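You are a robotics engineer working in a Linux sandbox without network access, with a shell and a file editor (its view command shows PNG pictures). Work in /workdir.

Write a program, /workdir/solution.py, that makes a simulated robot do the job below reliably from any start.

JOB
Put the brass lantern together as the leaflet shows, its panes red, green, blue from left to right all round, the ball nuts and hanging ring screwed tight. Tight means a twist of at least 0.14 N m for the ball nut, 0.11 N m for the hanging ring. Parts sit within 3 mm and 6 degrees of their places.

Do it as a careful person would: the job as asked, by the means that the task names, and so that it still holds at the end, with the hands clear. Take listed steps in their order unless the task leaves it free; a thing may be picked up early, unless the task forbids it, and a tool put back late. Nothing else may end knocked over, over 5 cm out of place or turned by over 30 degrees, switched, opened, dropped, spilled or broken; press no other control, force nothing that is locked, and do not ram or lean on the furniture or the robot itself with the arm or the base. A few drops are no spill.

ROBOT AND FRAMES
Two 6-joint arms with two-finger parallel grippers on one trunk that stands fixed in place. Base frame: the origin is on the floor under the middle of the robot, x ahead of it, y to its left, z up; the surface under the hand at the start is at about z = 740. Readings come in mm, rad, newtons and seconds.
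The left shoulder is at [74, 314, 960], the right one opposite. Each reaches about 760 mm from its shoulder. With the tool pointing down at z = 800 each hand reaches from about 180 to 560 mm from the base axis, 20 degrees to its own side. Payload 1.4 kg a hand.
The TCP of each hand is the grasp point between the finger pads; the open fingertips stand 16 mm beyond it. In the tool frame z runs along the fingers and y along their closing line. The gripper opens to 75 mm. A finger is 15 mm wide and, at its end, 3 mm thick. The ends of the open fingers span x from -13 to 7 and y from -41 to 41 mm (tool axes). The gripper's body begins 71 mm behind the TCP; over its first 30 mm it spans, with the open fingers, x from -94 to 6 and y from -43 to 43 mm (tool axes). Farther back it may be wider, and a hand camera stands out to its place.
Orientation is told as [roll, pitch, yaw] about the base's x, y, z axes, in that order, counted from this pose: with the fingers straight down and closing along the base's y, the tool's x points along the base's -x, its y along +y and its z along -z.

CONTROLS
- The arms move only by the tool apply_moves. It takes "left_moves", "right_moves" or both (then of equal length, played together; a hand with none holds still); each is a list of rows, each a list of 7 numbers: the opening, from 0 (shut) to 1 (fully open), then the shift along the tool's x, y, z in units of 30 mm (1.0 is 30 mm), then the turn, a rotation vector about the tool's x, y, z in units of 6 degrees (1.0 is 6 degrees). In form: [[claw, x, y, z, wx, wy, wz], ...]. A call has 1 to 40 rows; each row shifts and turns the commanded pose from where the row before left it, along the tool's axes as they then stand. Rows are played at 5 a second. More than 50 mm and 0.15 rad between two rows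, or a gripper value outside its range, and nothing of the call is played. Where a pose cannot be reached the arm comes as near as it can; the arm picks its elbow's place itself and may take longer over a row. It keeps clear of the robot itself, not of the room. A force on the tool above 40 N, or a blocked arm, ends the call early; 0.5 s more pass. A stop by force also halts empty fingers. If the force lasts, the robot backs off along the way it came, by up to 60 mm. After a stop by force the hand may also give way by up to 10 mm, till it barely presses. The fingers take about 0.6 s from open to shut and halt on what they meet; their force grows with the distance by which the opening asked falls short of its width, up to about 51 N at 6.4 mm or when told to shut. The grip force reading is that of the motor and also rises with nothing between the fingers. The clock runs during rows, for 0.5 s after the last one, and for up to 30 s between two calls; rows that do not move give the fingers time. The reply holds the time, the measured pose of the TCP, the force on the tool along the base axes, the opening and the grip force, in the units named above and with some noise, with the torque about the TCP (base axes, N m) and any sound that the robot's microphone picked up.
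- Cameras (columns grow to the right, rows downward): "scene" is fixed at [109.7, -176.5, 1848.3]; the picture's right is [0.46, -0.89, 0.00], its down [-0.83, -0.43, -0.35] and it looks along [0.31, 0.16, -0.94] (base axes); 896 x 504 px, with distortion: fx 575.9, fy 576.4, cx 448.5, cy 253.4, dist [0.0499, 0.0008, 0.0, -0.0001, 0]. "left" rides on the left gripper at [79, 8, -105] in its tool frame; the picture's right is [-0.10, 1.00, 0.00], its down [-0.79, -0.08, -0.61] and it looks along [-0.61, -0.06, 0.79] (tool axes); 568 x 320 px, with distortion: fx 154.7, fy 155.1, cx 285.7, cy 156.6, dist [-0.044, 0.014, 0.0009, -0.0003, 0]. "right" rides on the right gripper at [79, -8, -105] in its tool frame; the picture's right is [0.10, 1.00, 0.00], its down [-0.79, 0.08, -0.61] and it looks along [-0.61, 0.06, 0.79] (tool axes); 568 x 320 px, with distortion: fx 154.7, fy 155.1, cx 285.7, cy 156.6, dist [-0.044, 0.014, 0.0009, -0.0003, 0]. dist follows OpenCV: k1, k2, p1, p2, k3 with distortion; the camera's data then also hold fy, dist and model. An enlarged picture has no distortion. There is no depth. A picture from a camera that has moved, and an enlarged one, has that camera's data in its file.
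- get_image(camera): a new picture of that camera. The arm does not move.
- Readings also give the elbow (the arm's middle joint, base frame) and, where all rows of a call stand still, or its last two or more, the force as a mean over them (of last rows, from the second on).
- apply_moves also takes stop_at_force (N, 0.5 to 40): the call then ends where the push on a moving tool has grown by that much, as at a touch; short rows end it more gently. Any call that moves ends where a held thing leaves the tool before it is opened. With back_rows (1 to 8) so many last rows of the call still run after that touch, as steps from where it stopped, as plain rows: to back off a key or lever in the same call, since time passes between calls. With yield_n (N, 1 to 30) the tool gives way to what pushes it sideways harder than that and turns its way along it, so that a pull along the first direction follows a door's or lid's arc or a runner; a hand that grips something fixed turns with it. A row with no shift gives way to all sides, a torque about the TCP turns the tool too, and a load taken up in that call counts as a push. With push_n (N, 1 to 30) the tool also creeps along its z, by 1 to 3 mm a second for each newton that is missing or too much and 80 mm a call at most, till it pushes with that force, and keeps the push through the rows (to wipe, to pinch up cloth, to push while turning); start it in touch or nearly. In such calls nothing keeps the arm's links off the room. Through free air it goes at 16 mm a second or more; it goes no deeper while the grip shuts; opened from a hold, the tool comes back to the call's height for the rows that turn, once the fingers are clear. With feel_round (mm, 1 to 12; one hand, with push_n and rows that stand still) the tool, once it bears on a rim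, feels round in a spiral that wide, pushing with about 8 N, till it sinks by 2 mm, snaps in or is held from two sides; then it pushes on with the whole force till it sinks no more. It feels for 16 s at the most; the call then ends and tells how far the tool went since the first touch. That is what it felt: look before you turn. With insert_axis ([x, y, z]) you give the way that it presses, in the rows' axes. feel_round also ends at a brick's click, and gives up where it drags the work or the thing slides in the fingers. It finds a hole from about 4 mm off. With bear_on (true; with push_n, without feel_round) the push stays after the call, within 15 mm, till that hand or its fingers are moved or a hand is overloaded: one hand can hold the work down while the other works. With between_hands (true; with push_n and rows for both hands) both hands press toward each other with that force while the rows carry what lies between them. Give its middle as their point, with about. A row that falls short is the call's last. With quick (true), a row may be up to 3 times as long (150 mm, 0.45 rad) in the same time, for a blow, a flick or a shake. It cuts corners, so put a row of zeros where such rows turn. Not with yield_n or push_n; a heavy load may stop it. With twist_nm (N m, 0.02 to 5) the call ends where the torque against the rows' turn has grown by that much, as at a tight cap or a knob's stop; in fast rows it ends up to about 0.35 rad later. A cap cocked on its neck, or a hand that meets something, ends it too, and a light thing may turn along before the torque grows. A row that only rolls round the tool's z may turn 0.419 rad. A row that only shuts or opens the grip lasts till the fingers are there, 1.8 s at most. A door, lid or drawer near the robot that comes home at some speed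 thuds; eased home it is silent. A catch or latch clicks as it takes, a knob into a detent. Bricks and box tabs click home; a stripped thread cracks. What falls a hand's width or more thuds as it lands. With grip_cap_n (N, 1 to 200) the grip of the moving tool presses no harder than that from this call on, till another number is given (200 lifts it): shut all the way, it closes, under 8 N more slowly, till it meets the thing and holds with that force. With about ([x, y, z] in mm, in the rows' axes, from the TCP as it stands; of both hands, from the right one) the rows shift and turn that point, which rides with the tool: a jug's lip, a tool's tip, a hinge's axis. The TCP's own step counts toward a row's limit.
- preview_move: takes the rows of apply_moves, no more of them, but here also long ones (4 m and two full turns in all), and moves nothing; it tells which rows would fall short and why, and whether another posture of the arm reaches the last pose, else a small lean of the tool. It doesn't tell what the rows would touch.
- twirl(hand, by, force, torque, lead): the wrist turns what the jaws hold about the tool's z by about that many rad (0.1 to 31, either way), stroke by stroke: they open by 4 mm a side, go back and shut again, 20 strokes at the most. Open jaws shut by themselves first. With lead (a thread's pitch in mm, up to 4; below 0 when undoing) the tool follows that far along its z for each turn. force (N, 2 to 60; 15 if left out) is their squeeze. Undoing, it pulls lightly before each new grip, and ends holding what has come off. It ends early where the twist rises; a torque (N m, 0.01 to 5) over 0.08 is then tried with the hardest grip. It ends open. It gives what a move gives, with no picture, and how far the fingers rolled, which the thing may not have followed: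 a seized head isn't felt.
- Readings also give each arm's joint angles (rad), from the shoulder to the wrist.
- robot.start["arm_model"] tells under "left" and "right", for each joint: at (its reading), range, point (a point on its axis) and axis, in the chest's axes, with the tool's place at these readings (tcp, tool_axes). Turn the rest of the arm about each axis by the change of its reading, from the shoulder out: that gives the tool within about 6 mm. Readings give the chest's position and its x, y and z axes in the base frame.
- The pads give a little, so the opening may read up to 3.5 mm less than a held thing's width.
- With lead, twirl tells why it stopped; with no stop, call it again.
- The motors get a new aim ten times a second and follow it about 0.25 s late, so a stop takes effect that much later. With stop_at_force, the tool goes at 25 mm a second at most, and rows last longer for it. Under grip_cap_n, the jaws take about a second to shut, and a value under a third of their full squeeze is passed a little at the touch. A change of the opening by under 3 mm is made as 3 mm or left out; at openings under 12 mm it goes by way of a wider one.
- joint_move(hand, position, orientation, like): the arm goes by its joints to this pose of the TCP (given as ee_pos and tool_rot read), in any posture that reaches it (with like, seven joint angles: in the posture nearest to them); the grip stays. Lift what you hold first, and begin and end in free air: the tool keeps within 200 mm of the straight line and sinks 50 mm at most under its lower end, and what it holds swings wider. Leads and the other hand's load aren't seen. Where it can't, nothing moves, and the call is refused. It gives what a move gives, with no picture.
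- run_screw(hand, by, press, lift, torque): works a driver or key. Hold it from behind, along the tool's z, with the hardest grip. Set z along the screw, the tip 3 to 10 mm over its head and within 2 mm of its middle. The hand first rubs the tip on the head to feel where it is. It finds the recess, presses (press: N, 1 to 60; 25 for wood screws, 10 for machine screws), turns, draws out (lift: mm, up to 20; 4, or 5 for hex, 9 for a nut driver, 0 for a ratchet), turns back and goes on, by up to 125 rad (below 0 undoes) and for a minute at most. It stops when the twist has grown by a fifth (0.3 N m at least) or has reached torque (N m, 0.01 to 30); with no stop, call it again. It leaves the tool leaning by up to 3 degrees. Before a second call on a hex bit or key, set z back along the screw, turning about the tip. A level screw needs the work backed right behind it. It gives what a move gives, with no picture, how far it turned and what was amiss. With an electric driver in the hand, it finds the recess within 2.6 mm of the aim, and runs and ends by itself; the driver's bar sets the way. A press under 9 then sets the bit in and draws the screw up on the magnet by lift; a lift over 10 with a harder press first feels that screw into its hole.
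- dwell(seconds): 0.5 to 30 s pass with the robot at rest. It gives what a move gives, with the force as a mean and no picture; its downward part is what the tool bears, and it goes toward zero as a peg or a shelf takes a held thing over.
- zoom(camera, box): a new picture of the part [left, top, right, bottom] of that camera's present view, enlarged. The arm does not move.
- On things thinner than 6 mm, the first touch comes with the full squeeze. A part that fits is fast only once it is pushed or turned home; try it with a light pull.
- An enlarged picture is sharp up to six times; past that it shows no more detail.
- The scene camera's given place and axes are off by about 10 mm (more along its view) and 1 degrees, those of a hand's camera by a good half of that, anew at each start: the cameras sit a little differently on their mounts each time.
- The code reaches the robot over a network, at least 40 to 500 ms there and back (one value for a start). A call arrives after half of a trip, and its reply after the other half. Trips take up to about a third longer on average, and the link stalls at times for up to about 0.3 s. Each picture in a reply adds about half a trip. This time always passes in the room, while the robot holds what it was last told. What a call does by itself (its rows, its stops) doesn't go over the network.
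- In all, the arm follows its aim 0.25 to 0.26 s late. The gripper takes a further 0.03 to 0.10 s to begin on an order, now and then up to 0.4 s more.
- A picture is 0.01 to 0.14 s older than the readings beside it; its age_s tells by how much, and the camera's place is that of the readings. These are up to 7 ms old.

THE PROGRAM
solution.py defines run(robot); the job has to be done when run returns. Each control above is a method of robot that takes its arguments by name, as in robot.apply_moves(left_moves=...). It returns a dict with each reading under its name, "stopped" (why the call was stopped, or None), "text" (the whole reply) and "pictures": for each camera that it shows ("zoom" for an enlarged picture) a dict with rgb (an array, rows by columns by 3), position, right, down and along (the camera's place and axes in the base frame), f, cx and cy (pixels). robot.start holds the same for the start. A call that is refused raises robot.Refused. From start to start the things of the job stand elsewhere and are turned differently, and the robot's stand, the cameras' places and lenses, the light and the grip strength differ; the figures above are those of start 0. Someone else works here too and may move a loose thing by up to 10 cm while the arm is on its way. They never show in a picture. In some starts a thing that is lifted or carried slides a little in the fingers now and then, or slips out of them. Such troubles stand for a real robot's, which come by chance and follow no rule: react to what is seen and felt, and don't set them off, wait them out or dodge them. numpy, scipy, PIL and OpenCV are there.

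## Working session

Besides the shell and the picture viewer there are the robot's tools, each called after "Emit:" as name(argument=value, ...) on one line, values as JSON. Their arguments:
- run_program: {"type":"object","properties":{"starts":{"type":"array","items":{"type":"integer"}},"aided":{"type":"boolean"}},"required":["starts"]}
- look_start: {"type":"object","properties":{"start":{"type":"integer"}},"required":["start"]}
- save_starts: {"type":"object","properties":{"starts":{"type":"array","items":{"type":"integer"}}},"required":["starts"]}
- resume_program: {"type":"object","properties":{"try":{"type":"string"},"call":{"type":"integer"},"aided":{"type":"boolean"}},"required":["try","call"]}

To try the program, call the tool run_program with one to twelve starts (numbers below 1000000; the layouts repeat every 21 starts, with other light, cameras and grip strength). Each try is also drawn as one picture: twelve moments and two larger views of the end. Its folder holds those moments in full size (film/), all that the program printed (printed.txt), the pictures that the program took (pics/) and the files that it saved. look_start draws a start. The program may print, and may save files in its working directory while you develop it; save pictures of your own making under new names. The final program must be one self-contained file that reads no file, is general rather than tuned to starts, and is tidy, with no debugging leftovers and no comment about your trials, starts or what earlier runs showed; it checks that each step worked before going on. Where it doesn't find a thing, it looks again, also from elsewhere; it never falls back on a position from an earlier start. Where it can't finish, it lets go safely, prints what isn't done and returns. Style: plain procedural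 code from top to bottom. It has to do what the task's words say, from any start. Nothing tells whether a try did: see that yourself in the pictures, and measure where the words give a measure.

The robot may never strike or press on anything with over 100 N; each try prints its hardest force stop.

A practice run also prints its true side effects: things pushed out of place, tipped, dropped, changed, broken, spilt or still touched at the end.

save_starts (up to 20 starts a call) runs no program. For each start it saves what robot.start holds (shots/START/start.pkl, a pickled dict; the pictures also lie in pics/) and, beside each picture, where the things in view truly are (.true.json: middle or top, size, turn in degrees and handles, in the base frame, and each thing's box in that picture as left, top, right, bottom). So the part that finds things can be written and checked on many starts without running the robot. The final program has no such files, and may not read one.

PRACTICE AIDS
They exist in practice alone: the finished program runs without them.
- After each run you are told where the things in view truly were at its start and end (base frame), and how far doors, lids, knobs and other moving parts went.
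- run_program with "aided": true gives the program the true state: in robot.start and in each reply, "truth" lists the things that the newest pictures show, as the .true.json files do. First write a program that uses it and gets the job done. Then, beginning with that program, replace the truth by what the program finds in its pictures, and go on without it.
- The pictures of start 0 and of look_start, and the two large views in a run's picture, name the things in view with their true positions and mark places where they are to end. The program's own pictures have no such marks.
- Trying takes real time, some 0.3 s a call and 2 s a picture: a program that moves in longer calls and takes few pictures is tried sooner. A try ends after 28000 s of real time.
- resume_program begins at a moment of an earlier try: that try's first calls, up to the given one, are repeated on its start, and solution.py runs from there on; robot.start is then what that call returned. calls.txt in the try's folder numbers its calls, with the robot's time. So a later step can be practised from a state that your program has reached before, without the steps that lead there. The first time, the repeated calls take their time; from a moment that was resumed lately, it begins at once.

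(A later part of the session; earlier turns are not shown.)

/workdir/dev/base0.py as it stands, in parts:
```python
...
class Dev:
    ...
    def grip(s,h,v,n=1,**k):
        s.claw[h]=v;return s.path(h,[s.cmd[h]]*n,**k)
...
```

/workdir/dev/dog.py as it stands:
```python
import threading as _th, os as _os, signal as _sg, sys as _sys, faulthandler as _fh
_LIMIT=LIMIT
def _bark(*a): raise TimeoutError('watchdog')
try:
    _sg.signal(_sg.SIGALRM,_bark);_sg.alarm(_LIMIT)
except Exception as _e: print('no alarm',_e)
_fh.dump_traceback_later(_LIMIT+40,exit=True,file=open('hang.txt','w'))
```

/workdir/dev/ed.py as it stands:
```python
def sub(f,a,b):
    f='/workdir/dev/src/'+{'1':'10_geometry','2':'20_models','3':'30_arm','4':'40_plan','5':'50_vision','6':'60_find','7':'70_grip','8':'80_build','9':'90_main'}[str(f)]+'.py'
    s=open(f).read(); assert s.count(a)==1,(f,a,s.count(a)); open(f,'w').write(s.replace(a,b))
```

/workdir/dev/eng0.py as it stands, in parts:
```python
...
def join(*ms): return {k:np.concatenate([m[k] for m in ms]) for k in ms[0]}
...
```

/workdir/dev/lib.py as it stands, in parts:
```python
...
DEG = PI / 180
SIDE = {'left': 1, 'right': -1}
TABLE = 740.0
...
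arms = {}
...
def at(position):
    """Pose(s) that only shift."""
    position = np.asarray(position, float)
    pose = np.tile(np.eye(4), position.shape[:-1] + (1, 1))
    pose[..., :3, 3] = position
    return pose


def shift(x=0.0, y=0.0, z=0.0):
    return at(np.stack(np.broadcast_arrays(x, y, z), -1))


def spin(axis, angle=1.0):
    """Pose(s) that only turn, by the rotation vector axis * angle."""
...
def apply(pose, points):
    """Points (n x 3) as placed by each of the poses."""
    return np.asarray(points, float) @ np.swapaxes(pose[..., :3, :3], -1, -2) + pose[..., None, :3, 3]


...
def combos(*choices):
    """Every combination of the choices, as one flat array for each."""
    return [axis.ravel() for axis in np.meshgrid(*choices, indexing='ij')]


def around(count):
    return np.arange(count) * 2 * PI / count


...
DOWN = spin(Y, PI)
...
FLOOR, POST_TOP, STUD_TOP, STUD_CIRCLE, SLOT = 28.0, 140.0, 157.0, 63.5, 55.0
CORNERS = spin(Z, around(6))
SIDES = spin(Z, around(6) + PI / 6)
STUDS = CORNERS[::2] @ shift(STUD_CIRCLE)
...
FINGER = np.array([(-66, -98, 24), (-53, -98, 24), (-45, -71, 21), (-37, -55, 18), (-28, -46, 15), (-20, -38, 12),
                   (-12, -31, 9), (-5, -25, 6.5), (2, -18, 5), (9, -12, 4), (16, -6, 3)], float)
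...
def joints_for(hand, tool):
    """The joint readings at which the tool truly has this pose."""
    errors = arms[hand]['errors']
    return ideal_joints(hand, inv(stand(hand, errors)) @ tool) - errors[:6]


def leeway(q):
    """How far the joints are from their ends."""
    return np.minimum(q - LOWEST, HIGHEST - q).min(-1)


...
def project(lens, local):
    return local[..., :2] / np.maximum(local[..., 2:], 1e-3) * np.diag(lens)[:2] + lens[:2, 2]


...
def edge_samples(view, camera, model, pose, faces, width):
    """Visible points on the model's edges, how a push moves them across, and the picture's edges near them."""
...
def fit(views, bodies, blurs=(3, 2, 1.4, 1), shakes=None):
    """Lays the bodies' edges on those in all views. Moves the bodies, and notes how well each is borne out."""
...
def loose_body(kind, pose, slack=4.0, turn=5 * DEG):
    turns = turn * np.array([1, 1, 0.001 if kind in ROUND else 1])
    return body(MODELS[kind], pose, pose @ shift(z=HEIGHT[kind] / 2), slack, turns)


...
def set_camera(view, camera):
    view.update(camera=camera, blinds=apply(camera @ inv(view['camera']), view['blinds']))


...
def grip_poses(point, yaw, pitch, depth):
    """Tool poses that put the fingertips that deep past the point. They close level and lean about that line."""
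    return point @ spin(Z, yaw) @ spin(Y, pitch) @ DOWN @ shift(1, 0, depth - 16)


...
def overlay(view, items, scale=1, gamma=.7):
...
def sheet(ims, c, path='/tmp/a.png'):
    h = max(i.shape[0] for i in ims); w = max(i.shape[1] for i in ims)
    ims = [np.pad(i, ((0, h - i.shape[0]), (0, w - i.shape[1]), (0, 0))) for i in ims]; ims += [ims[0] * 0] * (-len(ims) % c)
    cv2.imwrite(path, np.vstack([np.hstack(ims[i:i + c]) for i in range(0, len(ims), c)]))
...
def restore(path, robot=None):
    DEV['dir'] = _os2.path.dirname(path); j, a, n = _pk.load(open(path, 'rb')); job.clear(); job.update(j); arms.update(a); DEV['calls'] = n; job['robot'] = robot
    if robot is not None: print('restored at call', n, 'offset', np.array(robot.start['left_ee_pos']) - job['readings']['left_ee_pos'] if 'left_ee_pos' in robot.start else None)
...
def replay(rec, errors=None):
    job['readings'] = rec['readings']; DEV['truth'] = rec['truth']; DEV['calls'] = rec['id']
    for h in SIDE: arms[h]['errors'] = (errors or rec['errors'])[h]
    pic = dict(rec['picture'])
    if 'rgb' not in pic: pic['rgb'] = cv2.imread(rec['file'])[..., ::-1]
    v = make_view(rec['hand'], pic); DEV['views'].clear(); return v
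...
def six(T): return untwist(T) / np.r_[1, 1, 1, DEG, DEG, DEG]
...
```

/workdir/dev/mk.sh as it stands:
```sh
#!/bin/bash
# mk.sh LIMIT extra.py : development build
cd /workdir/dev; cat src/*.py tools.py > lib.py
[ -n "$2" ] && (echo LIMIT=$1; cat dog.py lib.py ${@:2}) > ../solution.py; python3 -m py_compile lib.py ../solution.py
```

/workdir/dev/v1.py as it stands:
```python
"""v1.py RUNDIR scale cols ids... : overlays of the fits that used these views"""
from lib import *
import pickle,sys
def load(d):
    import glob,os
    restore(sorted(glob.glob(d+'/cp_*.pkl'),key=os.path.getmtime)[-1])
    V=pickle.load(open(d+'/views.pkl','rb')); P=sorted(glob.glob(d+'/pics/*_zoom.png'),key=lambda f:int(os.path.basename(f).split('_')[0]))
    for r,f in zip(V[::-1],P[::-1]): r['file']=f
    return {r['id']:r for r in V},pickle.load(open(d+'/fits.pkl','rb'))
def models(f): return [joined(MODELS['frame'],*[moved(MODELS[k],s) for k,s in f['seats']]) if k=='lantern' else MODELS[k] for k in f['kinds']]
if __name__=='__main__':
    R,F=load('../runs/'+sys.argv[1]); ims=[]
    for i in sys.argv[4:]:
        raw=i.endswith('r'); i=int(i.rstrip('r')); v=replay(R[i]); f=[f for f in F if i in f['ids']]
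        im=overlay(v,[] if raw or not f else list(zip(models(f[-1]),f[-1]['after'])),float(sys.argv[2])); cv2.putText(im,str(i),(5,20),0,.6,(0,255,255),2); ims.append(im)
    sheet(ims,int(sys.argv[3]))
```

Emit:
resume_program(try="010_start0", call=154)

```text
start 0: the program ran to its end; ended at 597 s after 186 calls; force stops 2, the hardest at 43 N; side effects: none; picture: runs/012_start0/film.png
truly, at the start (base frame, mm): lantern frame middle [530.0, 30.0, 818.0], turned -90.0 degrees; lantern pane middle [455.0, 360.0, 803.0], turned -90.0 degrees; lantern pane middle [455.0, 275.0, 803.0], turned -90.0 degrees; lantern pane middle [535.0, 360.0, 803.0], turned -90.0 degrees; lantern pane middle [455.0, 190.0, 803.0], turned -90.0 degrees; lantern pane middle [535.0, 275.0, 803.0], turned -90.0 degrees; lantern pane middle [535.0, 190.0, 803.0], turned -90.0 degrees; candle cup middle [476.0, -120.0, 760.0], turned -22.0 degrees; lantern candle middle [538.0, -120.0, 780.0], turned -90.0 degrees; crown plate middle [495.0, -388.0, 760.0], turned -90.0 degrees; lantern dome middle [495.0, -227.0, 795.0], turned -60.0 degrees; ball nut middle [450.0, 430.0, 762.0], turned -90.0 degrees; ball nut middle [364.0, 485.0, 750.0], turned -14.0 degrees; ball nut middle [538.0, 467.0, 759.0], turned 164.0 degrees; hanging ring middle [545.0, 516.0, 751.0], turned 66.0 degrees; lantern parts board middle [495.0, -280.0, 748.0], turned -90.0 degrees
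truly, at the end (base frame, mm): lantern frame middle [292.0, 165.0, 818.0], turned -116.0 degrees; lantern pane middle [455.0, 360.0, 803.0], turned -90.0 degrees; lantern pane middle [455.0, 275.0, 803.0], turned -90.0 degrees; lantern pane middle [535.0, 360.0, 803.0], turned -90.0 degrees; lantern pane middle [455.0, 190.0, 803.0], turned -90.0 degrees; lantern pane middle [535.0, 275.0, 803.0], turned -90.0 degrees; lantern pane middle [535.0, 190.0, 803.0], turned -90.0 degrees; candle cup middle [476.0, -120.0, 760.0], turned -22.0 degrees; lantern candle middle [538.0, -120.0, 780.0], turned -90.0 degrees; crown plate middle [495.0, -388.0, 760.0], turned -90.0 degrees; lantern dome middle [495.0, -227.0, 795.0], turned -60.0 degrees; ball nut middle [450.0, 430.0, 762.0], turned -90.0 degrees; ball nut middle [364.0, 485.0, 750.0], turned -14.0 degrees; ball nut middle [538.0, 467.0, 759.0], turned 164.0 degrees; hanging ring middle [545.0, 516.0, 751.0], turned 66.0 degrees; pane rack board middle [495.0, 330.0, 754.0], turned -90.0 degrees
 12:[0.6, 2.8, 5.6] [-0.1, 6.9, 22.5]
[197 392s r355 c1] 180 -0.35 x heading 0 30:[-1.0, -0.1, 1.5] 24:[-3.0, -0.8, 2.1] 18:[-4.4, -0.6, 2.3] 12:[-4.9, -0.4, 2.9] [-0.1, -1.0, 2.3]
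   ! apply_moves stopped in row 3 (left hand): the force on the tool passed its limit at 43 N (the readings are from after the stop); the commanded pose is now the measured one []
[205 405s r371 c1] failed: glide left from run
[205 405s r371 c1] 180 -0.5 x heading 0 54:[0.3, -0.5, -0.4] 48:[-0.4, -0.9, 0.1] 42:[0.3, -1.3, 3.2] 36:[-0.1, -2.3, 9.5] [-10.7, 0.0, 17.7]
[215 419s r385 c1] 210 -0.2 x heading 30 48:[0.5, 0.5, 0.4] 42:[-0.1, 0.4, 0.3] 36:[0.6, -1.0, 3.2] 30:[-2.4, -3.4, 5.8] [-6.6, -0.8, 22.9]
[226 434s r400 c1] 210 -0.35 x heading 30 36:[-0.6, -0.0, 0.4] 30:[-1.0, -0.1, 1.1] 24:[-0.2, 0.0, 1.4] 18:[-3.1, -2.5, 4.1] [-7.4, 1.7, 14.1]
[238 451s r419 c1] 210 -0.5 x heading 30 30:[-0.6, -0.4, 0.2] 24:[-2.9, -1.3, 0.9] 18:[-3.0, -1.9, 1.4] 12:[-5.2, -2.6, 2.1] [4.9, -3.4, -0.2]
[250 469s r441 c2] 240 -0.2 x heading 60 30:[-0.8, 0.0, 0.0] 24:[-0.4, -0.1, 0.1] 18:[-0.6, 0.3, 0.6] 12:[-1.3, 0.9, 4.9] [-5.7, 7.0, 23.0]
[263 487s r462 c2] 240 -0.35 x heading 60 30:[-1.7, -0.4, 2.2] 24:[-3.0, -2.2, 2.9] 18:[-3.2, -2.7, 2.4] 12:[-3.3, -3.6, 2.5] [1.9, 0.0, 2.3]
   ! apply_moves stopped in row 3 (left hand): the force on the tool passed its limit at 41 N (the readings are from after the stop); the commanded pose is now the measured one []
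[273 501s r481 c2] failed: glide left from run
[273 501s r481 c2] 240 -0.5 x heading 60 48:[0.4, 0.5, 0.2] 42:[-0.4, -0.4, 3.0] 36:[0.4, -0.4, 4.7] 30:[-0.7, -0.4, 10.7] [-6.7, 4.8, 16.3]
[283 515s r500 c2] 270 -0.2 x heading 90 48:[-0.5, -0.1, 2.1] 42:[-0.8, 0.5, 1.9] 36:[-1.4, 1.0, 2.6] 30:[-0.9, -1.0, 6.7] [-6.7, 0.8, 21.1]
[296 533s r523 c2] 270 -0.35 x heading 90 30:[-0.5, -0.5, 1.4] 24:[-0.8, 0.0, 1.8] 18:[-0.0, -1.7, 3.7] 12:[-4.1, -7.4, 6.7] [-8.6, -1.2, 18.5]
[308 549s r541 c2] 270 -0.5 x heading 90 30:[-1.0, -0.6, 1.1] 24:[-1.7, -2.3, 1.2] 18:[-1.4, -3.0, 1.7] 12:[-2.5, -4.3, 2.7] [0.3, 0.2, 3.9]
[320 567s r559 c2] 195 -0.2 x heading 15 42:[-0.1, -0.2, 0.8] 36:[-0.7, 0.1, 1.6] 30:[-0.7, -0.4, 4.5] 24:[0.5, -0.4, 6.9] [-8.9, -0.1, 25.7]
[330 581s r574 c2] 195 -0.35 x heading 15 42:[0.3, -0.0, 0.0] 36:[-0.3, 0.1, -0.2] 30:[0.1, -0.7, 0.8] 24:[-4.6, -3.7, 4.3] [-8.8, 2.1, 17.2]
[339 594s r588 c2] 195 -0.5 x heading 15 54:[-0.1, -0.4, 0.0] 48:[-0.0, -0.2, 0.0] 42:[-3.1, -1.2, 2.5] 36:[-6.8, -2.1, 3.1] [1.1, 0.1, 4.0]
[340 597s r591 c2] end
```

```bash
cd /workdir/dev; head -12 ../runs/012_start0/printed.txt; rm -f /tmp/a.png; cat > t17.py <<'E'
from lib import *
import pickle
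ims=[]
for v in pickle.load(open('../runs/012_start0/grip.pkl','rb')):
    img=cv2.resize((255*(v['rgb'][...,::-1]/255.)**.55).astype(np.uint8),None,fx=1.6,fy=1.6,interpolation=cv2.INTER_CUBIC)
    C=inv(v['camera'])@v['T']
    def P(p): return tuple(((project(v['lens'],apply(C,[p]))[0]+.5)*1.6).astype(int))
    for x in range(-100,101,20):
        for z in range(-180,21,20):
            cv2.circle(img,P((x,0,z)),2,(0,0,255) if x==0 or z==0 else (0,255,255) if x%100==0 or z==-100 else (255,255,0),-1)
    ims.append(img)
sheet(ims,2)
E
python3 t17.py
```

```text
restored at call 154 offset [0. 0. 0.]
True
True
True
[184 375s r337 c1] 180 -0.2 x heading 0 30:[0.0, 0.7, 0.4] 24:[-0.1, 0.8, 0.7] 18:[0.5, 1.4, 1.5] 12:[0.6, 2.8, 5.6] [-0.1, 6.9, 22.5]
[197 392s r355 c1] 180 -0.35 x heading 0 30:[-1.0, -0.1, 1.5] 24:[-3.0, -0.8, 2.1] 18:[-4.4, -0.6, 2.3] 12:[-4.9, -0.4, 2.9] [-0.1, -1.0, 2.3]
   ! apply_moves stopped in row 3 (left hand): the force on the tool passed its limit at 43 N (the readings are from after the stop); the commanded pose is now the measured one []
[205 405s r371 c1] failed: glide left from run
[205 405s r371 c1] 180 -0.5 x heading 0 54:[0.3, -0.5, -0.4] 48:[-0.4, -0.9, 0.1] 42:[0.3, -1.3, 3.2] 36:[-0.1, -2.3, 9.5] [-10.7, 0.0, 17.7]
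[215 419s r385 c1] 210 -0.2 x heading 30 48:[0.5, 0.5, 0.4] 42:[-0.1, 0.4, 0.3] 36:[0.6, -1.0, 3.2] 30:[-2.4, -3.4, 5.8] [-6.6, -0.8, 22.9]
[226 434s r400 c1] 210 -0.35 x heading 30 36:[-0.6, -0.0, 0.4] 30:[-1.0, -0.1, 1.1] 24:[-0.2, 0.0, 1.4] 18:[-3.1, -2.5, 4.1] [-7.4, 1.7, 14.1]
[238 451s r419 c1] 210 -0.5 x heading 30 30:[-0.6, -0.4, 0.2] 24:[-2.9, -1.3, 0.9] 18:[-3.0, -1.9, 1.4] 12:[-5.2, -2.6, 2.1] [4.9, -3.4, -0.2]
```

View /tmp/a.png

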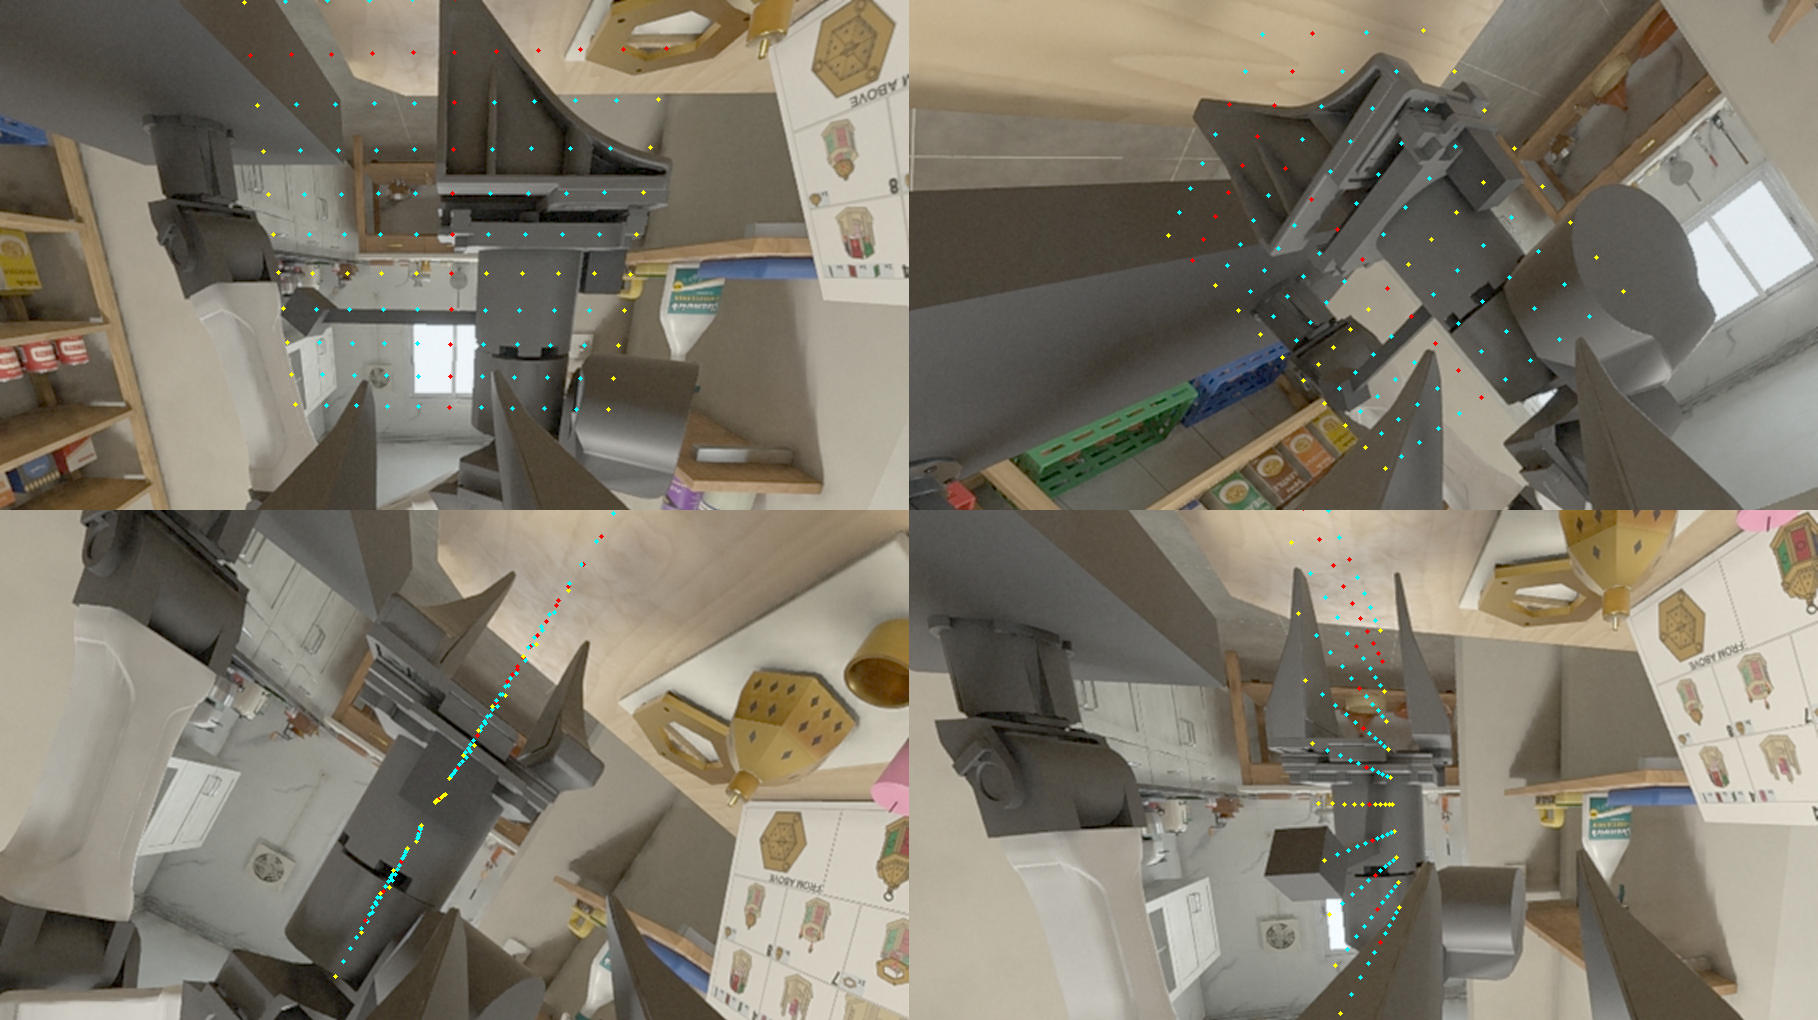

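```bash
cd /workdir/dev; cat > t18.py <<'E'
from lib import *
# post sample points: tops and edges
jaw = apply(SIDES[0], [(61.1, -21.15, 0), (58, -21.15, 0), (52, -21.15, 0), (49, -21.15, 0)])
sec = np.vstack([[70.55,0,0], jaw, [56.6,0,0], jaw[::-1]*(1,-1,1),[70.55,0,0]])
sec = np.vstack([np.linspace(a,b,5) for a,b in zip(sec,sec[1:])]+[[(63,0,0)]])
P=np.vstack([apply(c,sec+Z*z) for c in CORNERS for z in (140,134,126,116,104,90)]+[apply(s,[(3*np.cos(a),3*np.sin(a),z) for a in around(8) for z in (145,150,156)]) for s in STUDS])
def clear(tools,opening,T=24,cross=-66):
    p=apply(inv(tools),P); x,y,z=p[...,0],abs(p[...,1]),p[...,2]; h=opening/2
    reach=np.interp(z,FINGER[:,0],FINGER[:,1]); th=np.interp(z,FINGER[:,0],FINGER[:,2])*T/24
    def d(*c):
        c=np.stack(c); return norm(np.maximum(c,0),axis=0)+np.minimum(c.max(0),0)
    f=d(np.maximum(x-7.5,(reach-x)*.7),np.maximum(h-y,y-h-th),np.maximum(z-16,-66-z))
    b=d(np.maximum(x-6,-94-x),y-43,np.maximum(z-cross,-92-z))
    m=d(np.hypot(x+44,y)-29,z+90)
    r=d(np.hypot(z+123,y)-5,np.maximum(x-90,-20-x))
    c=np.sqrt((x-85)**2+(y-8)**2+(z+118)**2)-19
    return np.stack([f,b,m,r,c],-1).min(-2)
data=[(0,-.2,17),(0,-.35,28),(0,-.5,45),(30,-.2,39),(30,-.35,21),(30,-.5,27),(60,-.2,16),(60,-.35,32),(60,-.5,45),(90,-.2,37),(90,-.35,21),(90,-.5,27),(15,-.2,35),(15,-.35,28),(15,-.5,46)]
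hs=np.arange(60,-10,-1.)
if __name__=='__main__':
  for T in (22,24,26,28):
    out=[]
    for hd,p,h in data:
        c=clear(shift(z=FLOOR+hs)@grip_poses(shift(z=20),(hd+180)*DEG,p,4),45,T)
        k=(c.min(1)<0).argmax(); out.append('%d/%d%s'%(hs[k] if c.min()<0 else -99,h,'fbmrc'[c[k].argmin()]))
    print(T,' '.join(out))
E
python3 t18.py
```

```text
22 24/17f 31/28f 40/45f 42/39f 26/21f 31/27f 24/16f 31/32f 40/45f 42/37f 26/21f 31/27f 40/35f 30/28f 45/46f
24 29/17f 34/28f 46/45f 42/39f 26/21f 31/27f 29/16f 34/32f 46/45f 42/37f 26/21f 31/27f 45/35f 33/28f 49/46f
26 33/17f 36/28f 51/45f 42/39f 26/21f 31/27f 33/16f 36/32f 51/45f 42/37f 26/21f 31/27f 47/35f 34/28f 49/46f
28 37/17f 36/28f 51/45f 42/39f 26/21f 31/27f 37/16f 36/32f 51/45f 42/37f 26/21f 31/27f 49/35f 35/28f 49/46f
```

```bash
cd /workdir/dev; cat > t19.py <<'E'
from t18 import *
def best(name,mk,opening,yaws):
    for depth in (4,7):
        yaw,p=combos(yaws*DEG,np.arange(-.9,.01,.05))
        g=shift(z=FLOOR)@mk(yaw,p,depth)
        c=np.min([clear(shift(z=h)@g,opening,23).min(1) for h in (0,8,20,40,70)],0)
        o=np.argsort(-c)[:8]
        print(name,depth,[('%d'%(yaw[i]/DEG),'%.2f'%p[i],'%.1f'%c[i]) for i in o])
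ys=np.arange(0,120,5)
best('outer',lambda y,p,d:grip_poses(shift(z=24-d),y,p,0.01)@shift(z=0),45,ys)
best('inner',lambda y,p,d:grip_poses(shift(z=24-d),y,p,0.01),31,ys)
best('wall',lambda y,p,d:grip_poses(spin(Z,y)@shift(0,21,24-d),0*y,p,0.01),2.8,ys)
best('closed',lambda y,p,d:grip_poses(shift(z=24-d),y,p,0.01),0,ys)
E
python3 t19.py
```

```text
outer 4 [('59', '-0.30', '-2.7'), ('59', '-0.25', '-2.7'), ('59', '-0.20', '-2.7'), ('59', '-0.15', '-2.7'), ('0', '-0.50', '-2.7'), ('0', '-0.35', '-2.7'), ('0', '-0.40', '-2.7'), ('0', '-0.45', '-2.7')]
outer 7 [('59', '-0.25', '-2.7'), ('59', '-0.20', '-2.7'), ('59', '-0.30', '-2.7'), ('0', '-0.30', '-2.7'), ('0', '-0.40', '-2.7'), ('0', '-0.45', '-2.7'), ('0', '-0.35', '-2.7'), ('59', '-0.35', '-2.7')]
inner 4 [('59', '-0.25', '0.7'), ('59', '-0.20', '-0.2'), ('0', '-0.40', '-0.2'), ('0', '-0.45', '-0.2'), ('0', '-0.35', '-0.2'), ('59', '-0.35', '-0.2'), ('59', '-0.45', '-0.2'), ('59', '-0.40', '-0.2')]
inner 7 [('59', '-0.25', '-0.2'), ('0', '-0.40', '-0.2'), ('0', '-0.35', '-0.2'), ('0', '-0.45', '-0.2'), ('59', '-0.45', '-0.2'), ('59', '-0.40', '-0.2'), ('59', '-0.35', '-0.2'), ('59', '-0.30', '-0.2')]
wall 4 [('90', '-0.45', '-6.5'), ('29', '-0.45', '-6.5'), ('85', '-0.45', '-6.8'), ('25', '-0.45', '-6.8'), ('35', '-0.40', '-6.9'), ('95', '-0.40', '-6.9'), ('20', '-0.50', '-7.9'), ('80', '-0.50', '-7.9')]
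wall 7 [('90', '-0.45', '-7.2'), ('29', '-0.45', '-7.2'), ('100', '-0.40', '-7.9'), ('40', '-0.40', '-7.9'), ('85', '-0.50', '-8.8'), ('25', '-0.50', '-8.8'), ('80', '-0.55', '-8.9'), ('20', '-0.55', '-8.9')]
closed 4 [('0', '-0.45', '-0.2'), ('59', '-0.40', '-0.2'), ('59', '-0.45', '-0.2'), ('0', '-0.40', '-0.5'), ('59', '-0.50', '-1.8'), ('0', '-0.50', '-1.8'), ('90', '-0.35', '-1.8'), ('29', '-0.35', '-1.9')]
closed 7 [('0', '-0.45', '-0.2'), ('59', '-0.45', '-0.2'), ('0', '-0.40', '-2.8'), ('59', '-0.40', '-2.8'), ('65', '-0.45', '-3.1'), ('5', '-0.45', '-3.1'), ('115', '-0.45', '-3.1'), ('55', '-0.45', '-3.1')]
```

```bash
cd /workdir/dev; cat > t19.py <<'E'
from t18 import *
hs=np.arange(60,-3,-1.)
def best(name,mk,opening,yaws,depths=(4,7)):
    for depth in depths:
        yaw,p=combos(yaws*DEG,np.arange(-.9,.01,.05))
        g=shift(z=FLOOR)@mk(yaw,p,depth)
        c=np.array([clear(shift(z=h)@g,opening,22,-68).min(1) for h in hs])
        h=np.where((c<.5).any(0),hs[(c<.5).argmax(0)]+1,-3)
        o=np.argsort(h)[:14]
        print(name,depth,' '.join('%.0f/%.2f:%d'%(yaw[i]/DEG,p[i],h[i]) for i in o))
ys=np.arange(0,120,5)
best('outer',lambda y,p,d:grip_poses(shift(z=24-d),y,p,0.01),45,ys)
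best('outer48',lambda y,p,d:grip_poses(shift(z=24-d),y,p,0.01),48,ys)
best('inner',lambda y,p,d:grip_poses(shift(z=24-d),y,p,0.01),31,ys)
best('wall',lambda y,p,d:grip_poses(spin(Z,y)@shift(0,21,24-d),0*y,p,0.01),2.8,ys)
E
python3 t19.py
```

```text
outer 4 90/-0.40:16 30/-0.40:16 95/-0.35:20 100/-0.35:20 60/-0.25:20 0/-0.25:20 25/-0.35:20 20/-0.35:20 35/-0.40:21 85/-0.40:21 95/-0.40:21 25/-0.40:21 15/-0.30:22 60/-0.20:22
outer 7 90/-0.40:19 30/-0.40:19 95/-0.35:23 100/-0.35:23 60/-0.25:23 0/-0.25:23 25/-0.35:23 20/-0.35:23 35/-0.40:24 85/-0.40:24 95/-0.40:24 25/-0.40:24 15/-0.30:25 60/-0.20:25
outer48 4 90/-0.40:16 30/-0.40:16 95/-0.35:20 100/-0.35:20 25/-0.35:20 20/-0.35:20 95/-0.40:21 85/-0.40:21 35/-0.40:21 25/-0.40:21 90/-0.35:22 30/-0.35:22 60/-0.25:24 0/-0.25:24
outer48 7 90/-0.40:19 30/-0.40:19 95/-0.35:23 100/-0.35:23 25/-0.35:23 20/-0.35:23 95/-0.40:24 85/-0.40:24 35/-0.40:24 25/-0.40:24 90/-0.35:25 30/-0.35:25 60/-0.25:27 0/-0.25:27
inner 4 60/-0.25:-3 60/-0.20:1 60/-0.15:3 60/-0.10:5 60/-0.05:7 0/-0.25:7 55/-0.30:8 65/-0.30:8 5/-0.30:8 115/-0.30:8 60/0.00:9 0/-0.20:11 70/-0.30:12 10/-0.30:12
inner 7 60/-0.25:1 60/-0.20:4 60/-0.15:6 60/-0.10:8 60/-0.05:10 0/-0.25:10 55/-0.30:11 65/-0.30:11 5/-0.30:11 115/-0.30:11 60/0.00:12 0/-0.20:14 70/-0.30:15 10/-0.30:15
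wall 4 80/-0.45:15 55/-0.30:15 90/-0.40:16 85/-0.45:16 70/-0.50:16 70/-0.45:16 70/-0.40:16 75/-0.50:17 40/-0.35:17 55/-0.25:17 45/-0.30:17 50/-0.25:18 85/-0.40:18 100/-0.35:18
wall 7 80/-0.45:18 55/-0.30:18 90/-0.40:19 85/-0.45:19 70/-0.50:19 70/-0.45:19 70/-0.40:19 75/-0.50:20 40/-0.35:20 55/-0.25:20 45/-0.30:20 50/-0.25:21 85/-0.40:21 100/-0.35:21
```

```bash
cd /workdir/dev; cat > t20.py <<'E'
from lib import *
restore('/workdir/runs/010_start0/cp_ready.pkl')
for off in (-3,0,3):
  print('q4 offset',off)
  for h in SIDE: arms[h]['errors'][:]=0; arms[h]['errors'][3]=off*DEG
  for x in (260,285,310):
    out=[]
    for y in (0,40,80,120,160,200):
        F=shift(x,y,TABLE); yaw=around(72)
        g=F@shift(z=FLOOR)@grip_poses(shift(z=20),yaw,-.25,0)
        a=(leeway(joints_for('right',shift(z=np.array([0,60,138]))@g[:,None])).min(1)>0.01).sum()*5
        g=F@shift(z=226+19+np.array([0,12]))@(spin(Z,yaw)@DOWN)[:,None]
        q=joints_for('left',g); b=(leeway(q).min(1)>0.0).sum()*5
        ok=abs(q[:,0,5])<1.6
        out.append('y%d cup %3d ring %3d (q4 over %.1f)'%(y,a,b,(q[ok,0,3].max()-1.47)/DEG))
    print(x,' | '.join(out))
E
python3 t20.py
```

```text
q4 offset -3
260 y0 cup 225 ring   0 (q4 over 3.8) | y40 cup 220 ring  80 (q4 over -0.2) | y80 cup 185 ring 190 (q4 over -2.6) | y120 cup 135 ring 245 (q4 over -4.0) | y160 cup   0 ring 245 (q4 over -4.3) | y200 cup   0 ring 240 (q4 over -3.5)
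285 y0 cup 220 ring   0 (q4 over 6.3) | y40 cup 210 ring  35 (q4 over 1.6) | y80 cup 170 ring 120 (q4 over -1.3) | y120 cup 120 ring 245 (q4 over -3.1) | y160 cup   0 ring 245 (q4 over -4.1) | y200 cup   0 ring 245 (q4 over -4.3)
310 y0 cup 225 ring   0 (q4 over 9.6) | y40 cup 190 ring   0 (q4 over 3.8) | y80 cup 150 ring  65 (q4 over 0.3) | y120 cup  85 ring 145 (q4 over -1.9) | y160 cup   0 ring 245 (q4 over -3.2) | y200 cup   0 ring 245 (q4 over -4.0)
q4 offset 0
260 y0 cup 225 ring  90 (q4 over 0.8) | y40 cup 225 ring 240 (q4 over -3.2) | y80 cup 200 ring 240 (q4 over -5.6) | y120 cup 155 ring 245 (q4 over -7.0) | y160 cup   0 ring 245 (q4 over -7.3) | y200 cup   0 ring 250 (q4 over -6.5)
285 y0 cup 220 ring  50 (q4 over 3.3) | y40 cup 225 ring 145 (q4 over -1.4) | y80 cup 185 ring 245 (q4 over -4.3) | y120 cup 130 ring 245 (q4 over -6.1) | y160 cup   0 ring 245 (q4 over -7.1) | y200 cup   0 ring 245 (q4 over -7.3)
310 y0 cup 225 ring  10 (q4 over 6.6) | y40 cup 210 ring  90 (q4 over 0.8) | y80 cup 170 ring 200 (q4 over -2.7) | y120 cup 105 ring 245 (q4 over -4.9) | y160 cup   0 ring 245 (q4 over -6.2) | y200 cup   0 ring 245 (q4 over -7.0)
q4 offset 3
260 y0 cup 225 ring 175 (q4 over -2.2) | y40 cup 225 ring 240 (q4 over -6.2) | y80 cup 220 ring 240 (q4 over -8.6) | y120 cup 170 ring 245 (q4 over -10.0) | y160 cup   0 ring 245 (q4 over -10.3) | y200 cup   0 ring 250 (q4 over -9.5)
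285 y0 cup 220 ring 120 (q4 over 0.3) | y40 cup 225 ring 240 (q4 over -4.4) | y80 cup 205 ring 245 (q4 over -7.3) | y120 cup 150 ring 245 (q4 over -9.1) | y160 cup   0 ring 245 (q4 over -10.1) | y200 cup   0 ring 245 (q4 over -10.3)
310 y0 cup 225 ring  70 (q4 over 3.6) | y40 cup 225 ring 175 (q4 over -2.2) | y80 cup 190 ring 240 (q4 over -5.7) | y120 cup 115 ring 245 (q4 over -7.9) | y160 cup   0 ring 245 (q4 over -9.2) | y200 cup   0 ring 245 (q4 over -10.0)
```

```bash
cd /workdir/dev; python3 - <<'E'
from ed import sub
sub(5,'''def body(model, pose, pivot, slack, turn):''','''def shift_to_edges(view, model, pose, blinds, reach):
    """The shift across the line of sight, up to reach, that lays most of the model's edges on the picture's."""
    camera = view['camera']
    local = (inv(camera) @ pose)[:3, 3]
    width = int(1.5 * reach * view['lens'][0, 0] / norm(local)) + 3
    faces = apply(inv(camera), np.concatenate([apply(pose, model['faces']), view['blinds'], *blinds]))
    _, pushes, _, weights = edge_samples(view, camera, model, pose, faces, width)
    if len(pushes) < 10:
        return np.zeros(3)
    x, y = combos(*[np.linspace(-reach, reach, 41)] * 2)
    shifts = np.c_[x, y] @ camera[:3, :2].T
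    columns = np.clip((pushes @ shifts.T).round().astype(int) + width, 0, 2 * width)
    votes = np.take_along_axis(cv2.GaussianBlur(weights, (9, 1), 1.5), columns, 1).sum(0)
    return shifts[(votes * (1 - 0.1 * (np.hypot(x, y) / reach) ** 2)).argmax()]


def body(model, pose, pivot, slack, turn):''')
sub(5,'''                support[index].extend(shares.sum(1))
''','''                support[index].append(shares.sum(1))
''')
sub(5,'''        each['score'] = sum(values) / (len(values) + 10)
''','''        each['score'] = sum(map(sum, values)) / (sum(map(len, values)) + 10)
        each['scores'] = [sum(value) / (len(value) + 10) for value in values]
''')
E
bash mk.sh; cat > t21.py <<'E'
from v1 import *
import time
R,F=load('../runs/'+sys.argv[1]); ims=[]
for f in F:
    if f['by']!='measure': continue
    views=[replay(R[i]) for i in f['ids']]; M=models(f); t=time.process_time()
    P0,P1=[b['pose'] for b in f['before']]; pivot=f['before'][0]['pivot']
    held=[apply(P1,M[1]['faces'])]
    d=[shift_to_edges(v,M[0],P0,held,10) for v in views]
    frame=body(M[0],at(d[0])@P0,pivot,2.0,.5*DEG); fit(views[:1],[frame],(3,2),[.01])
    seen=body(M[0],at(d[1])@P0,pivot,3.0,.5*DEG); fit(views[1:],[seen],(3,2),[.01])
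    set_camera(views[1],frame['pose']@inv(seen['pose'])@views[1]['camera'])
    found=loose_body(f['kinds'][1],P1,3.,3*DEG)
    fit(views,[frame,found],(6,4,3,2,1.4,1,1),[.01,1.])
    print(f['ids'],f['kinds'][1],d[0].round(1),d[1].round(1),'old',np.array(f['scores']),'new',np.array(frame['scores']),np.array(found['scores']),'rel change',six(inv(inv(f['after'][0])@f['after'][1])@inv(frame['pose'])@found['pose']).round(1),'fr',six(inv(pivot)@frame['pose']@inv(P0)@pivot).round(1),'%.1fs'%(time.process_time()-t))
    if str(f['ids'][0]) in sys.argv[2:]: ims+=[overlay(v,[(M[0],frame['pose']),(M[1],found['pose'])],1.4) for v in views]
if ims: sheet(ims,2)
E
rm -f /tmp/a.png; python3 t21.py 010_start0 178 199 | head -12; python3 t21.py 010_start2; python3 t21.py 010_start5
```

```text
[172, 173] cup [1.3 1.  2.7] [-0.7 -0.6  1.6] old [0.68 0.6 ] new [0.65 0.7 ] [0.54 0.65] rel change [-0.  0.  0.  0.  0.  0.] fr [ 1.7  1.1  1.6  0.2  0.1 -0.1] 0.4s
[175, 176] cup [2.7 0.4 2.8] [-0.9 -0.7  1.1] old [0.68 0.59] new [0.65 0.7 ] [0.53 0.65] rel change [ 0.   0.  -0.   0.1 -0.   0.1] fr [ 3.2  0.8  1.5  0.3  0.1 -0.2] 0.4s
[178, 179] cup [2.7 0.4 2.8] [-0.5 -0.4  0.9] old [0.68 0.6 ] new [0.65 0.69] [0.54 0.65] rel change [ 0.1  0.  -0.1  0.  -0.   0.1] fr [ 3.   0.5  1.8  0.3  0.1 -0.2] 0.3s
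[181, 182] cup [2.1 0.1 1.9] [-0.7 -0.6  1.6] old [0.63 0.57] new [0.64 0.63] [0.58 0.5 ] rel change [ 0.  -0.  -0.  -0.1 -0.1  0. ] fr [ 2.3  0.5  1.3  0.3  0.2 -0.2] 0.5s
[184, 185] cup [ 2.6 -0.1  1.9] [-0.7 -0.6  1.6] old [0.64 0.56] new [0.63 0.63] [0.54 0.5 ] rel change [-0.   0.   0.   0.1  0.1  0. ] fr [ 2.6  0.3  1.6  0.3  0.2 -0.1] 0.6s
[187, 188] cup [1.1 0.5 1.9] [-0.7 -0.6  1.6] old [0.64 0.57] new [0.64 0.63] [0.52 0.54] rel change [-0.1 -0.  -0.  -0.2  0.   0. ] fr [ 1.5  0.9  1.3  0.3  0.2 -0.1] 0.5s
[190, 191] cup [0.7 0.7 1.8] [-0.7 -0.6  1.6] old [0.64 0.57] new [0.65 0.63] [0.53 0.53] rel change [ 0.  -0.  -0.   0.1  0.1  0. ] fr [ 1.   1.   1.4  0.2  0.1 -0. ] 0.5s
[193, 194] cup [2.6 0.1 2.4] [-0.5 -0.4  0.9] old [0.64 0.58] new [0.64 0.63] [0.61 0.49] rel change [ 0.  -0.  -0.  -0.1 -0.1  0. ] fr [ 2.4  0.1  1.2  0.2  0.1 -0.1] 0.6s
[196, 197] cup [2.1 0.2 1.9] [-0.3 -0.4  1.3] old [0.63 0.58] new [0.64 0.63] [0.57 0.51] rel change [-0.   0.  -0.   0.1  0.   0. ] fr [ 2.3  0.3  1.9  0.3  0.2 -0.1] 0.6s
[199, 200] cup [1.6 0.3 1.9] [-0.3 -0.4  1.3] old [0.64 0.56] new [0.65 0.63] [0.53 0.53] rel change [ 0.2 -0.1 -0.1 -0.  -0.1  0. ] fr [ 1.5  0.7  1.5  0.2  0.1 -0.1] 0.6s
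[202, 203] cup [ 1.8 -0.9 -0.3] [-0.7 -0.6  1.6] old [0.64 0.52] new [0.62 0.64] [0.38 0.51] rel change [ 0.1 -0.1  0.  -0.1 -0.2  0. ] fr [ 1.5 -0.9  0.4  0.   0.3 -0.3] 0.4s
[205, 206] cup [-1.1 -2.8 -8. ] [-0.7 -0.6  1.6] old [0.63 0.54] new [0.62 0.64] [0.42 0.5 ] rel change [ 0.  -0.   0.  -0.1  0.   0. ] fr [-1.4 -3.1 -1.9 -0.6  0.5 -0.2] 0.4s
[157, 158] pane [ 1.  -0.4  1.1] [0. 0. 0.] old [0.68 0.69] new [0.68 0.66] [0.62 0.7 ] rel change [ 0.   0.   0.   0.1 -0.  -0.1] fr [ 1.4  0.  -1.   0.1  0.1 -0. ] 0.3s
[160, 161] pane [ 1.  -0.4  1.1] [-0.4  0.3 -0. ] old [0.68 0.68] new [0.69 0.66] [0.62 0.7 ] rel change [ 0.   0.   0.   0.   0.  -0.1] fr [ 1.7  0.2 -1.1  0.1  0.1  0.1] 0.3s
[163, 164] pane [ 0.4 -1.   0.4] [0. 0. 0.] old [0.68 0.68] new [0.69 0.67] [0.63 0.69] rel change [ 0.   0.   0.1 -0.   0.   0.1] fr [ 0.8 -0.6 -0.9  0.1  0.1 -0.1] 0.3s
[169, 170] pane [ 0.7 -0.4  0.8] [0. 0. 0.] old [0.68 0.63] new [0.7  0.65] [0.64 0.63] rel change [ 0.   0.1  0.   0.   0.4 -0.7] fr [ 0.8 -0.1 -1.1  0.1  0.1 -0.2] 0.4s
[189, 190] pane [ 1.2  0.2 -0.8] [ 1.  -0.4  0.4] old [0.69 0.65] new [0.7  0.67] [0.62 0.65] rel change [ 0.1 -0.   0.2 -0.   0.1 -0. ] fr [ 1.1  0.  -0.7  0.1  0.1  0.1] 0.3s
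[192, 193] pane [ 1.  -0.1 -0.4] [ 1.  -0.4  0.4] old [0.7  0.66] new [0.7  0.67] [0.62 0.64] rel change [ 0.7 -0.   0.5 -0.  -0.5 -0.1] fr [ 1.3 -0.  -0.8  0.1  0.1  0.1] 0.3s
[195, 196] pane [ 1.  -0.1 -0.4] [ 0.7 -0.7  0.1] old [0.7  0.66] new [0.71 0.68] [0.64 0.65] rel change [ 0.1  0.1  0.4 -0.  -0.3  0. ] fr [ 1.1 -0.2 -0.6  0.1  0.1  0. ] 0.3s
[198, 199] pane [ 1.  -0.1 -0.4] [ 0.7 -0.7  0.1] old [0.7  0.65] new [0.71 0.67] [0.62 0.64] rel change [-0.1 -0.   1.2  0.   0.5  0.1] fr [ 0.8 -0.8 -0.7  0.1  0.1 -0.2] 0.3s
[201, 202] pane [ 1.6 -0.  -0.8] [ 0.7 -0.7  0.1] old [0.69 0.66] new [0.7  0.67] [0.63 0.65] rel change [-0.   0.  -1.2  0.3  1.4 -0.2] fr [ 1.3 -0.3 -0.8  0.1  0.  -0. ] 0.3s
[204, 205] pane [ 1.2  0.2 -0.8] [ 0.4 -0.3  0. ] old [0.7  0.66] new [0.7  0.68] [0.62 0.65] rel change [ 0.   0.  -0.3 -0.   0.   0. ] fr [ 1.2  0.3 -0.5  0.1  0.   0.1] 0.3s
[210, 211] pane [ 1.  -0.1 -0.4] [ 1.  -0.4  0.4] old [0.69 0.66] new [0.71 0.67] [0.64 0.64] rel change [ 0.  -0.  -0.1  0.   0.2  0.1] fr [ 0.7 -0.7 -1.   0.2  0.  -0. ] 0.3s
[213, 214] pane [ 0.8 -0.7  0.4] [ 1.  -0.4  0.4] old [0.69 0.67] new [0.71 0.67] [0.64 0.64] rel change [ 0.3 -0.1 -1.1  0.1  0.4 -0. ] fr [ 0.7 -1.1 -0.6 -0.   0.  -0.1] 0.3s
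[216, 217] pane [ 1.2  0.1 -0.8] [ 1.  -0.4  0.4] old [0.7  0.68] new [0.71 0.67] [0.66 0.65] rel change [-2.1  0.2 -0.1  0.1  0.  -0. ] fr [ 1.3 -0.  -0.9  0.1 -0.   0.1] 0.3s
[219, 220] pane [ 1.2  0.2 -0.8] [ 1.  -0.4  0.4] old [0.69 0.65] new [0.7  0.67] [0.6  0.64] rel change [-1.3  0.  -1.3 -0.   0.3  0.1] fr [ 1.4  0.2 -0.9  0.1 -0.   0.1] 0.3s
[222, 223] pane [ 0.6  0.1 -0.4] [ 1.  -0.4  0.4] old [0.69 0.66] new [0.7  0.67] [0.63 0.65] rel change [-0.5  0.   3.1 -0.2 -1.3  0.1] fr [ 1.   0.1 -0.6  0.1  0.1  0. ] 0.4s
[225, 226] pane [ 1.  -0.1 -0.4] [ 1.  -0.4  0.4] old [0.69 0.66] new [0.7  0.67] [0.64 0.63] rel change [ 0.1 -0.   0.1  0.  -0.1  0. ] fr [ 1.2  0.1 -0.8  0.   0.   0.1] 0.3s
[228, 229] pane [ 1.  -0.1 -0.4] [ 0.7 -0.7  0.1] old [0.69 0.68] new [0.71 0.67] [0.66 0.65] rel change [-0.8  0.1 -0.4  0.1  0.6  0. ] fr [ 1.1 -0.3 -0.9 -0.   0.1  0. ] 0.3s
[235, 236] pane [-1.9  0.7 -0.1] [ 1.  -0.4  0.4] old [0.68 0.55] new [0.67 0.67] [0.53 0.48] rel change [ 5.8 -0.2 -1.7 -0.2 -3.2 -0.3] fr [-1.6  0.7 -1.   0.2  0.4 -0. ] 0.4s
[140, 141] crown [0. 0. 0.] [-0.  -0.4  0.6] old [0.68 0.69] new [0.65 0.69] [0.66 0.69] rel change [ 0.  -0.   0.2  0.   0.1 -0.1] fr [ 0.   0.   1.2  0.2 -0.1 -0.1] 0.3s
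[143, 144] crown [ 0.5 -0.8  0.6] [ 0.3 -0.   0.4] old [0.68 0.69] new [0.64 0.68] [0.66 0.69] rel change [-0.1  0.  -0.   0.  -0.   0.1] fr [ 1.  -0.5  1.1  0.2 -0.  -0.4] 0.3s
[146, 147] crown [ 0.7 -0.3  0.6] [ 0.3 -0.   0.4] old [0.68 0.69] new [0.64 0.69] [0.64 0.7 ] rel change [ 0.   0.1 -0.  -0.1  0.   0. ] fr [ 1.1 -0.3  1.3  0.2  0.  -0.3] 0.2s
[152, 153] crown [-0.2 -0.5 -0. ] [ 0.3 -0.   0.4] old [0.68 0.67] new [0.64 0.68] [0.64 0.67] rel change [-0.  -0.1 -0.1 -0.   0.1 -0. ] fr [-0.2  0.   0.  -0.2 -0.2 -0.1] 0.2s
[192, 193] nut [ 0.4  0.3 -0. ] [-0.2  0.6  0.8] old [0.66 0.6 ] new [0.68 0.64] [0.59 0.4 ] rel change [ 0.1  0.  -0.1  0.2  0.1  0. ] fr [ 0.6  0.3 -0.2  0.1 -0.   0.2] 0.2s
[195, 196] nut [0.4 0.3 0. ] [-0.2  0.6  0.8] old [0.66 0.61] new [0.69 0.64] [0.59 0.42] rel change [ 0.  -0.  -0.1 -0.4  0.2  0. ] fr [ 0.6  0.1 -0.6  0.1 -0.1  0.1] 0.3s
[201, 202] nut [ 0.4 -0.9  0. ] [0. 0. 0.] old [0.7  0.57] new [0.72 0.64] [0.52 0.56] rel change [-0.   0.1 -0.   0.   0.1  0. ] fr [ 0.3 -1.6 -0.4  0.3  0.1 -0.3] 0.4s
```

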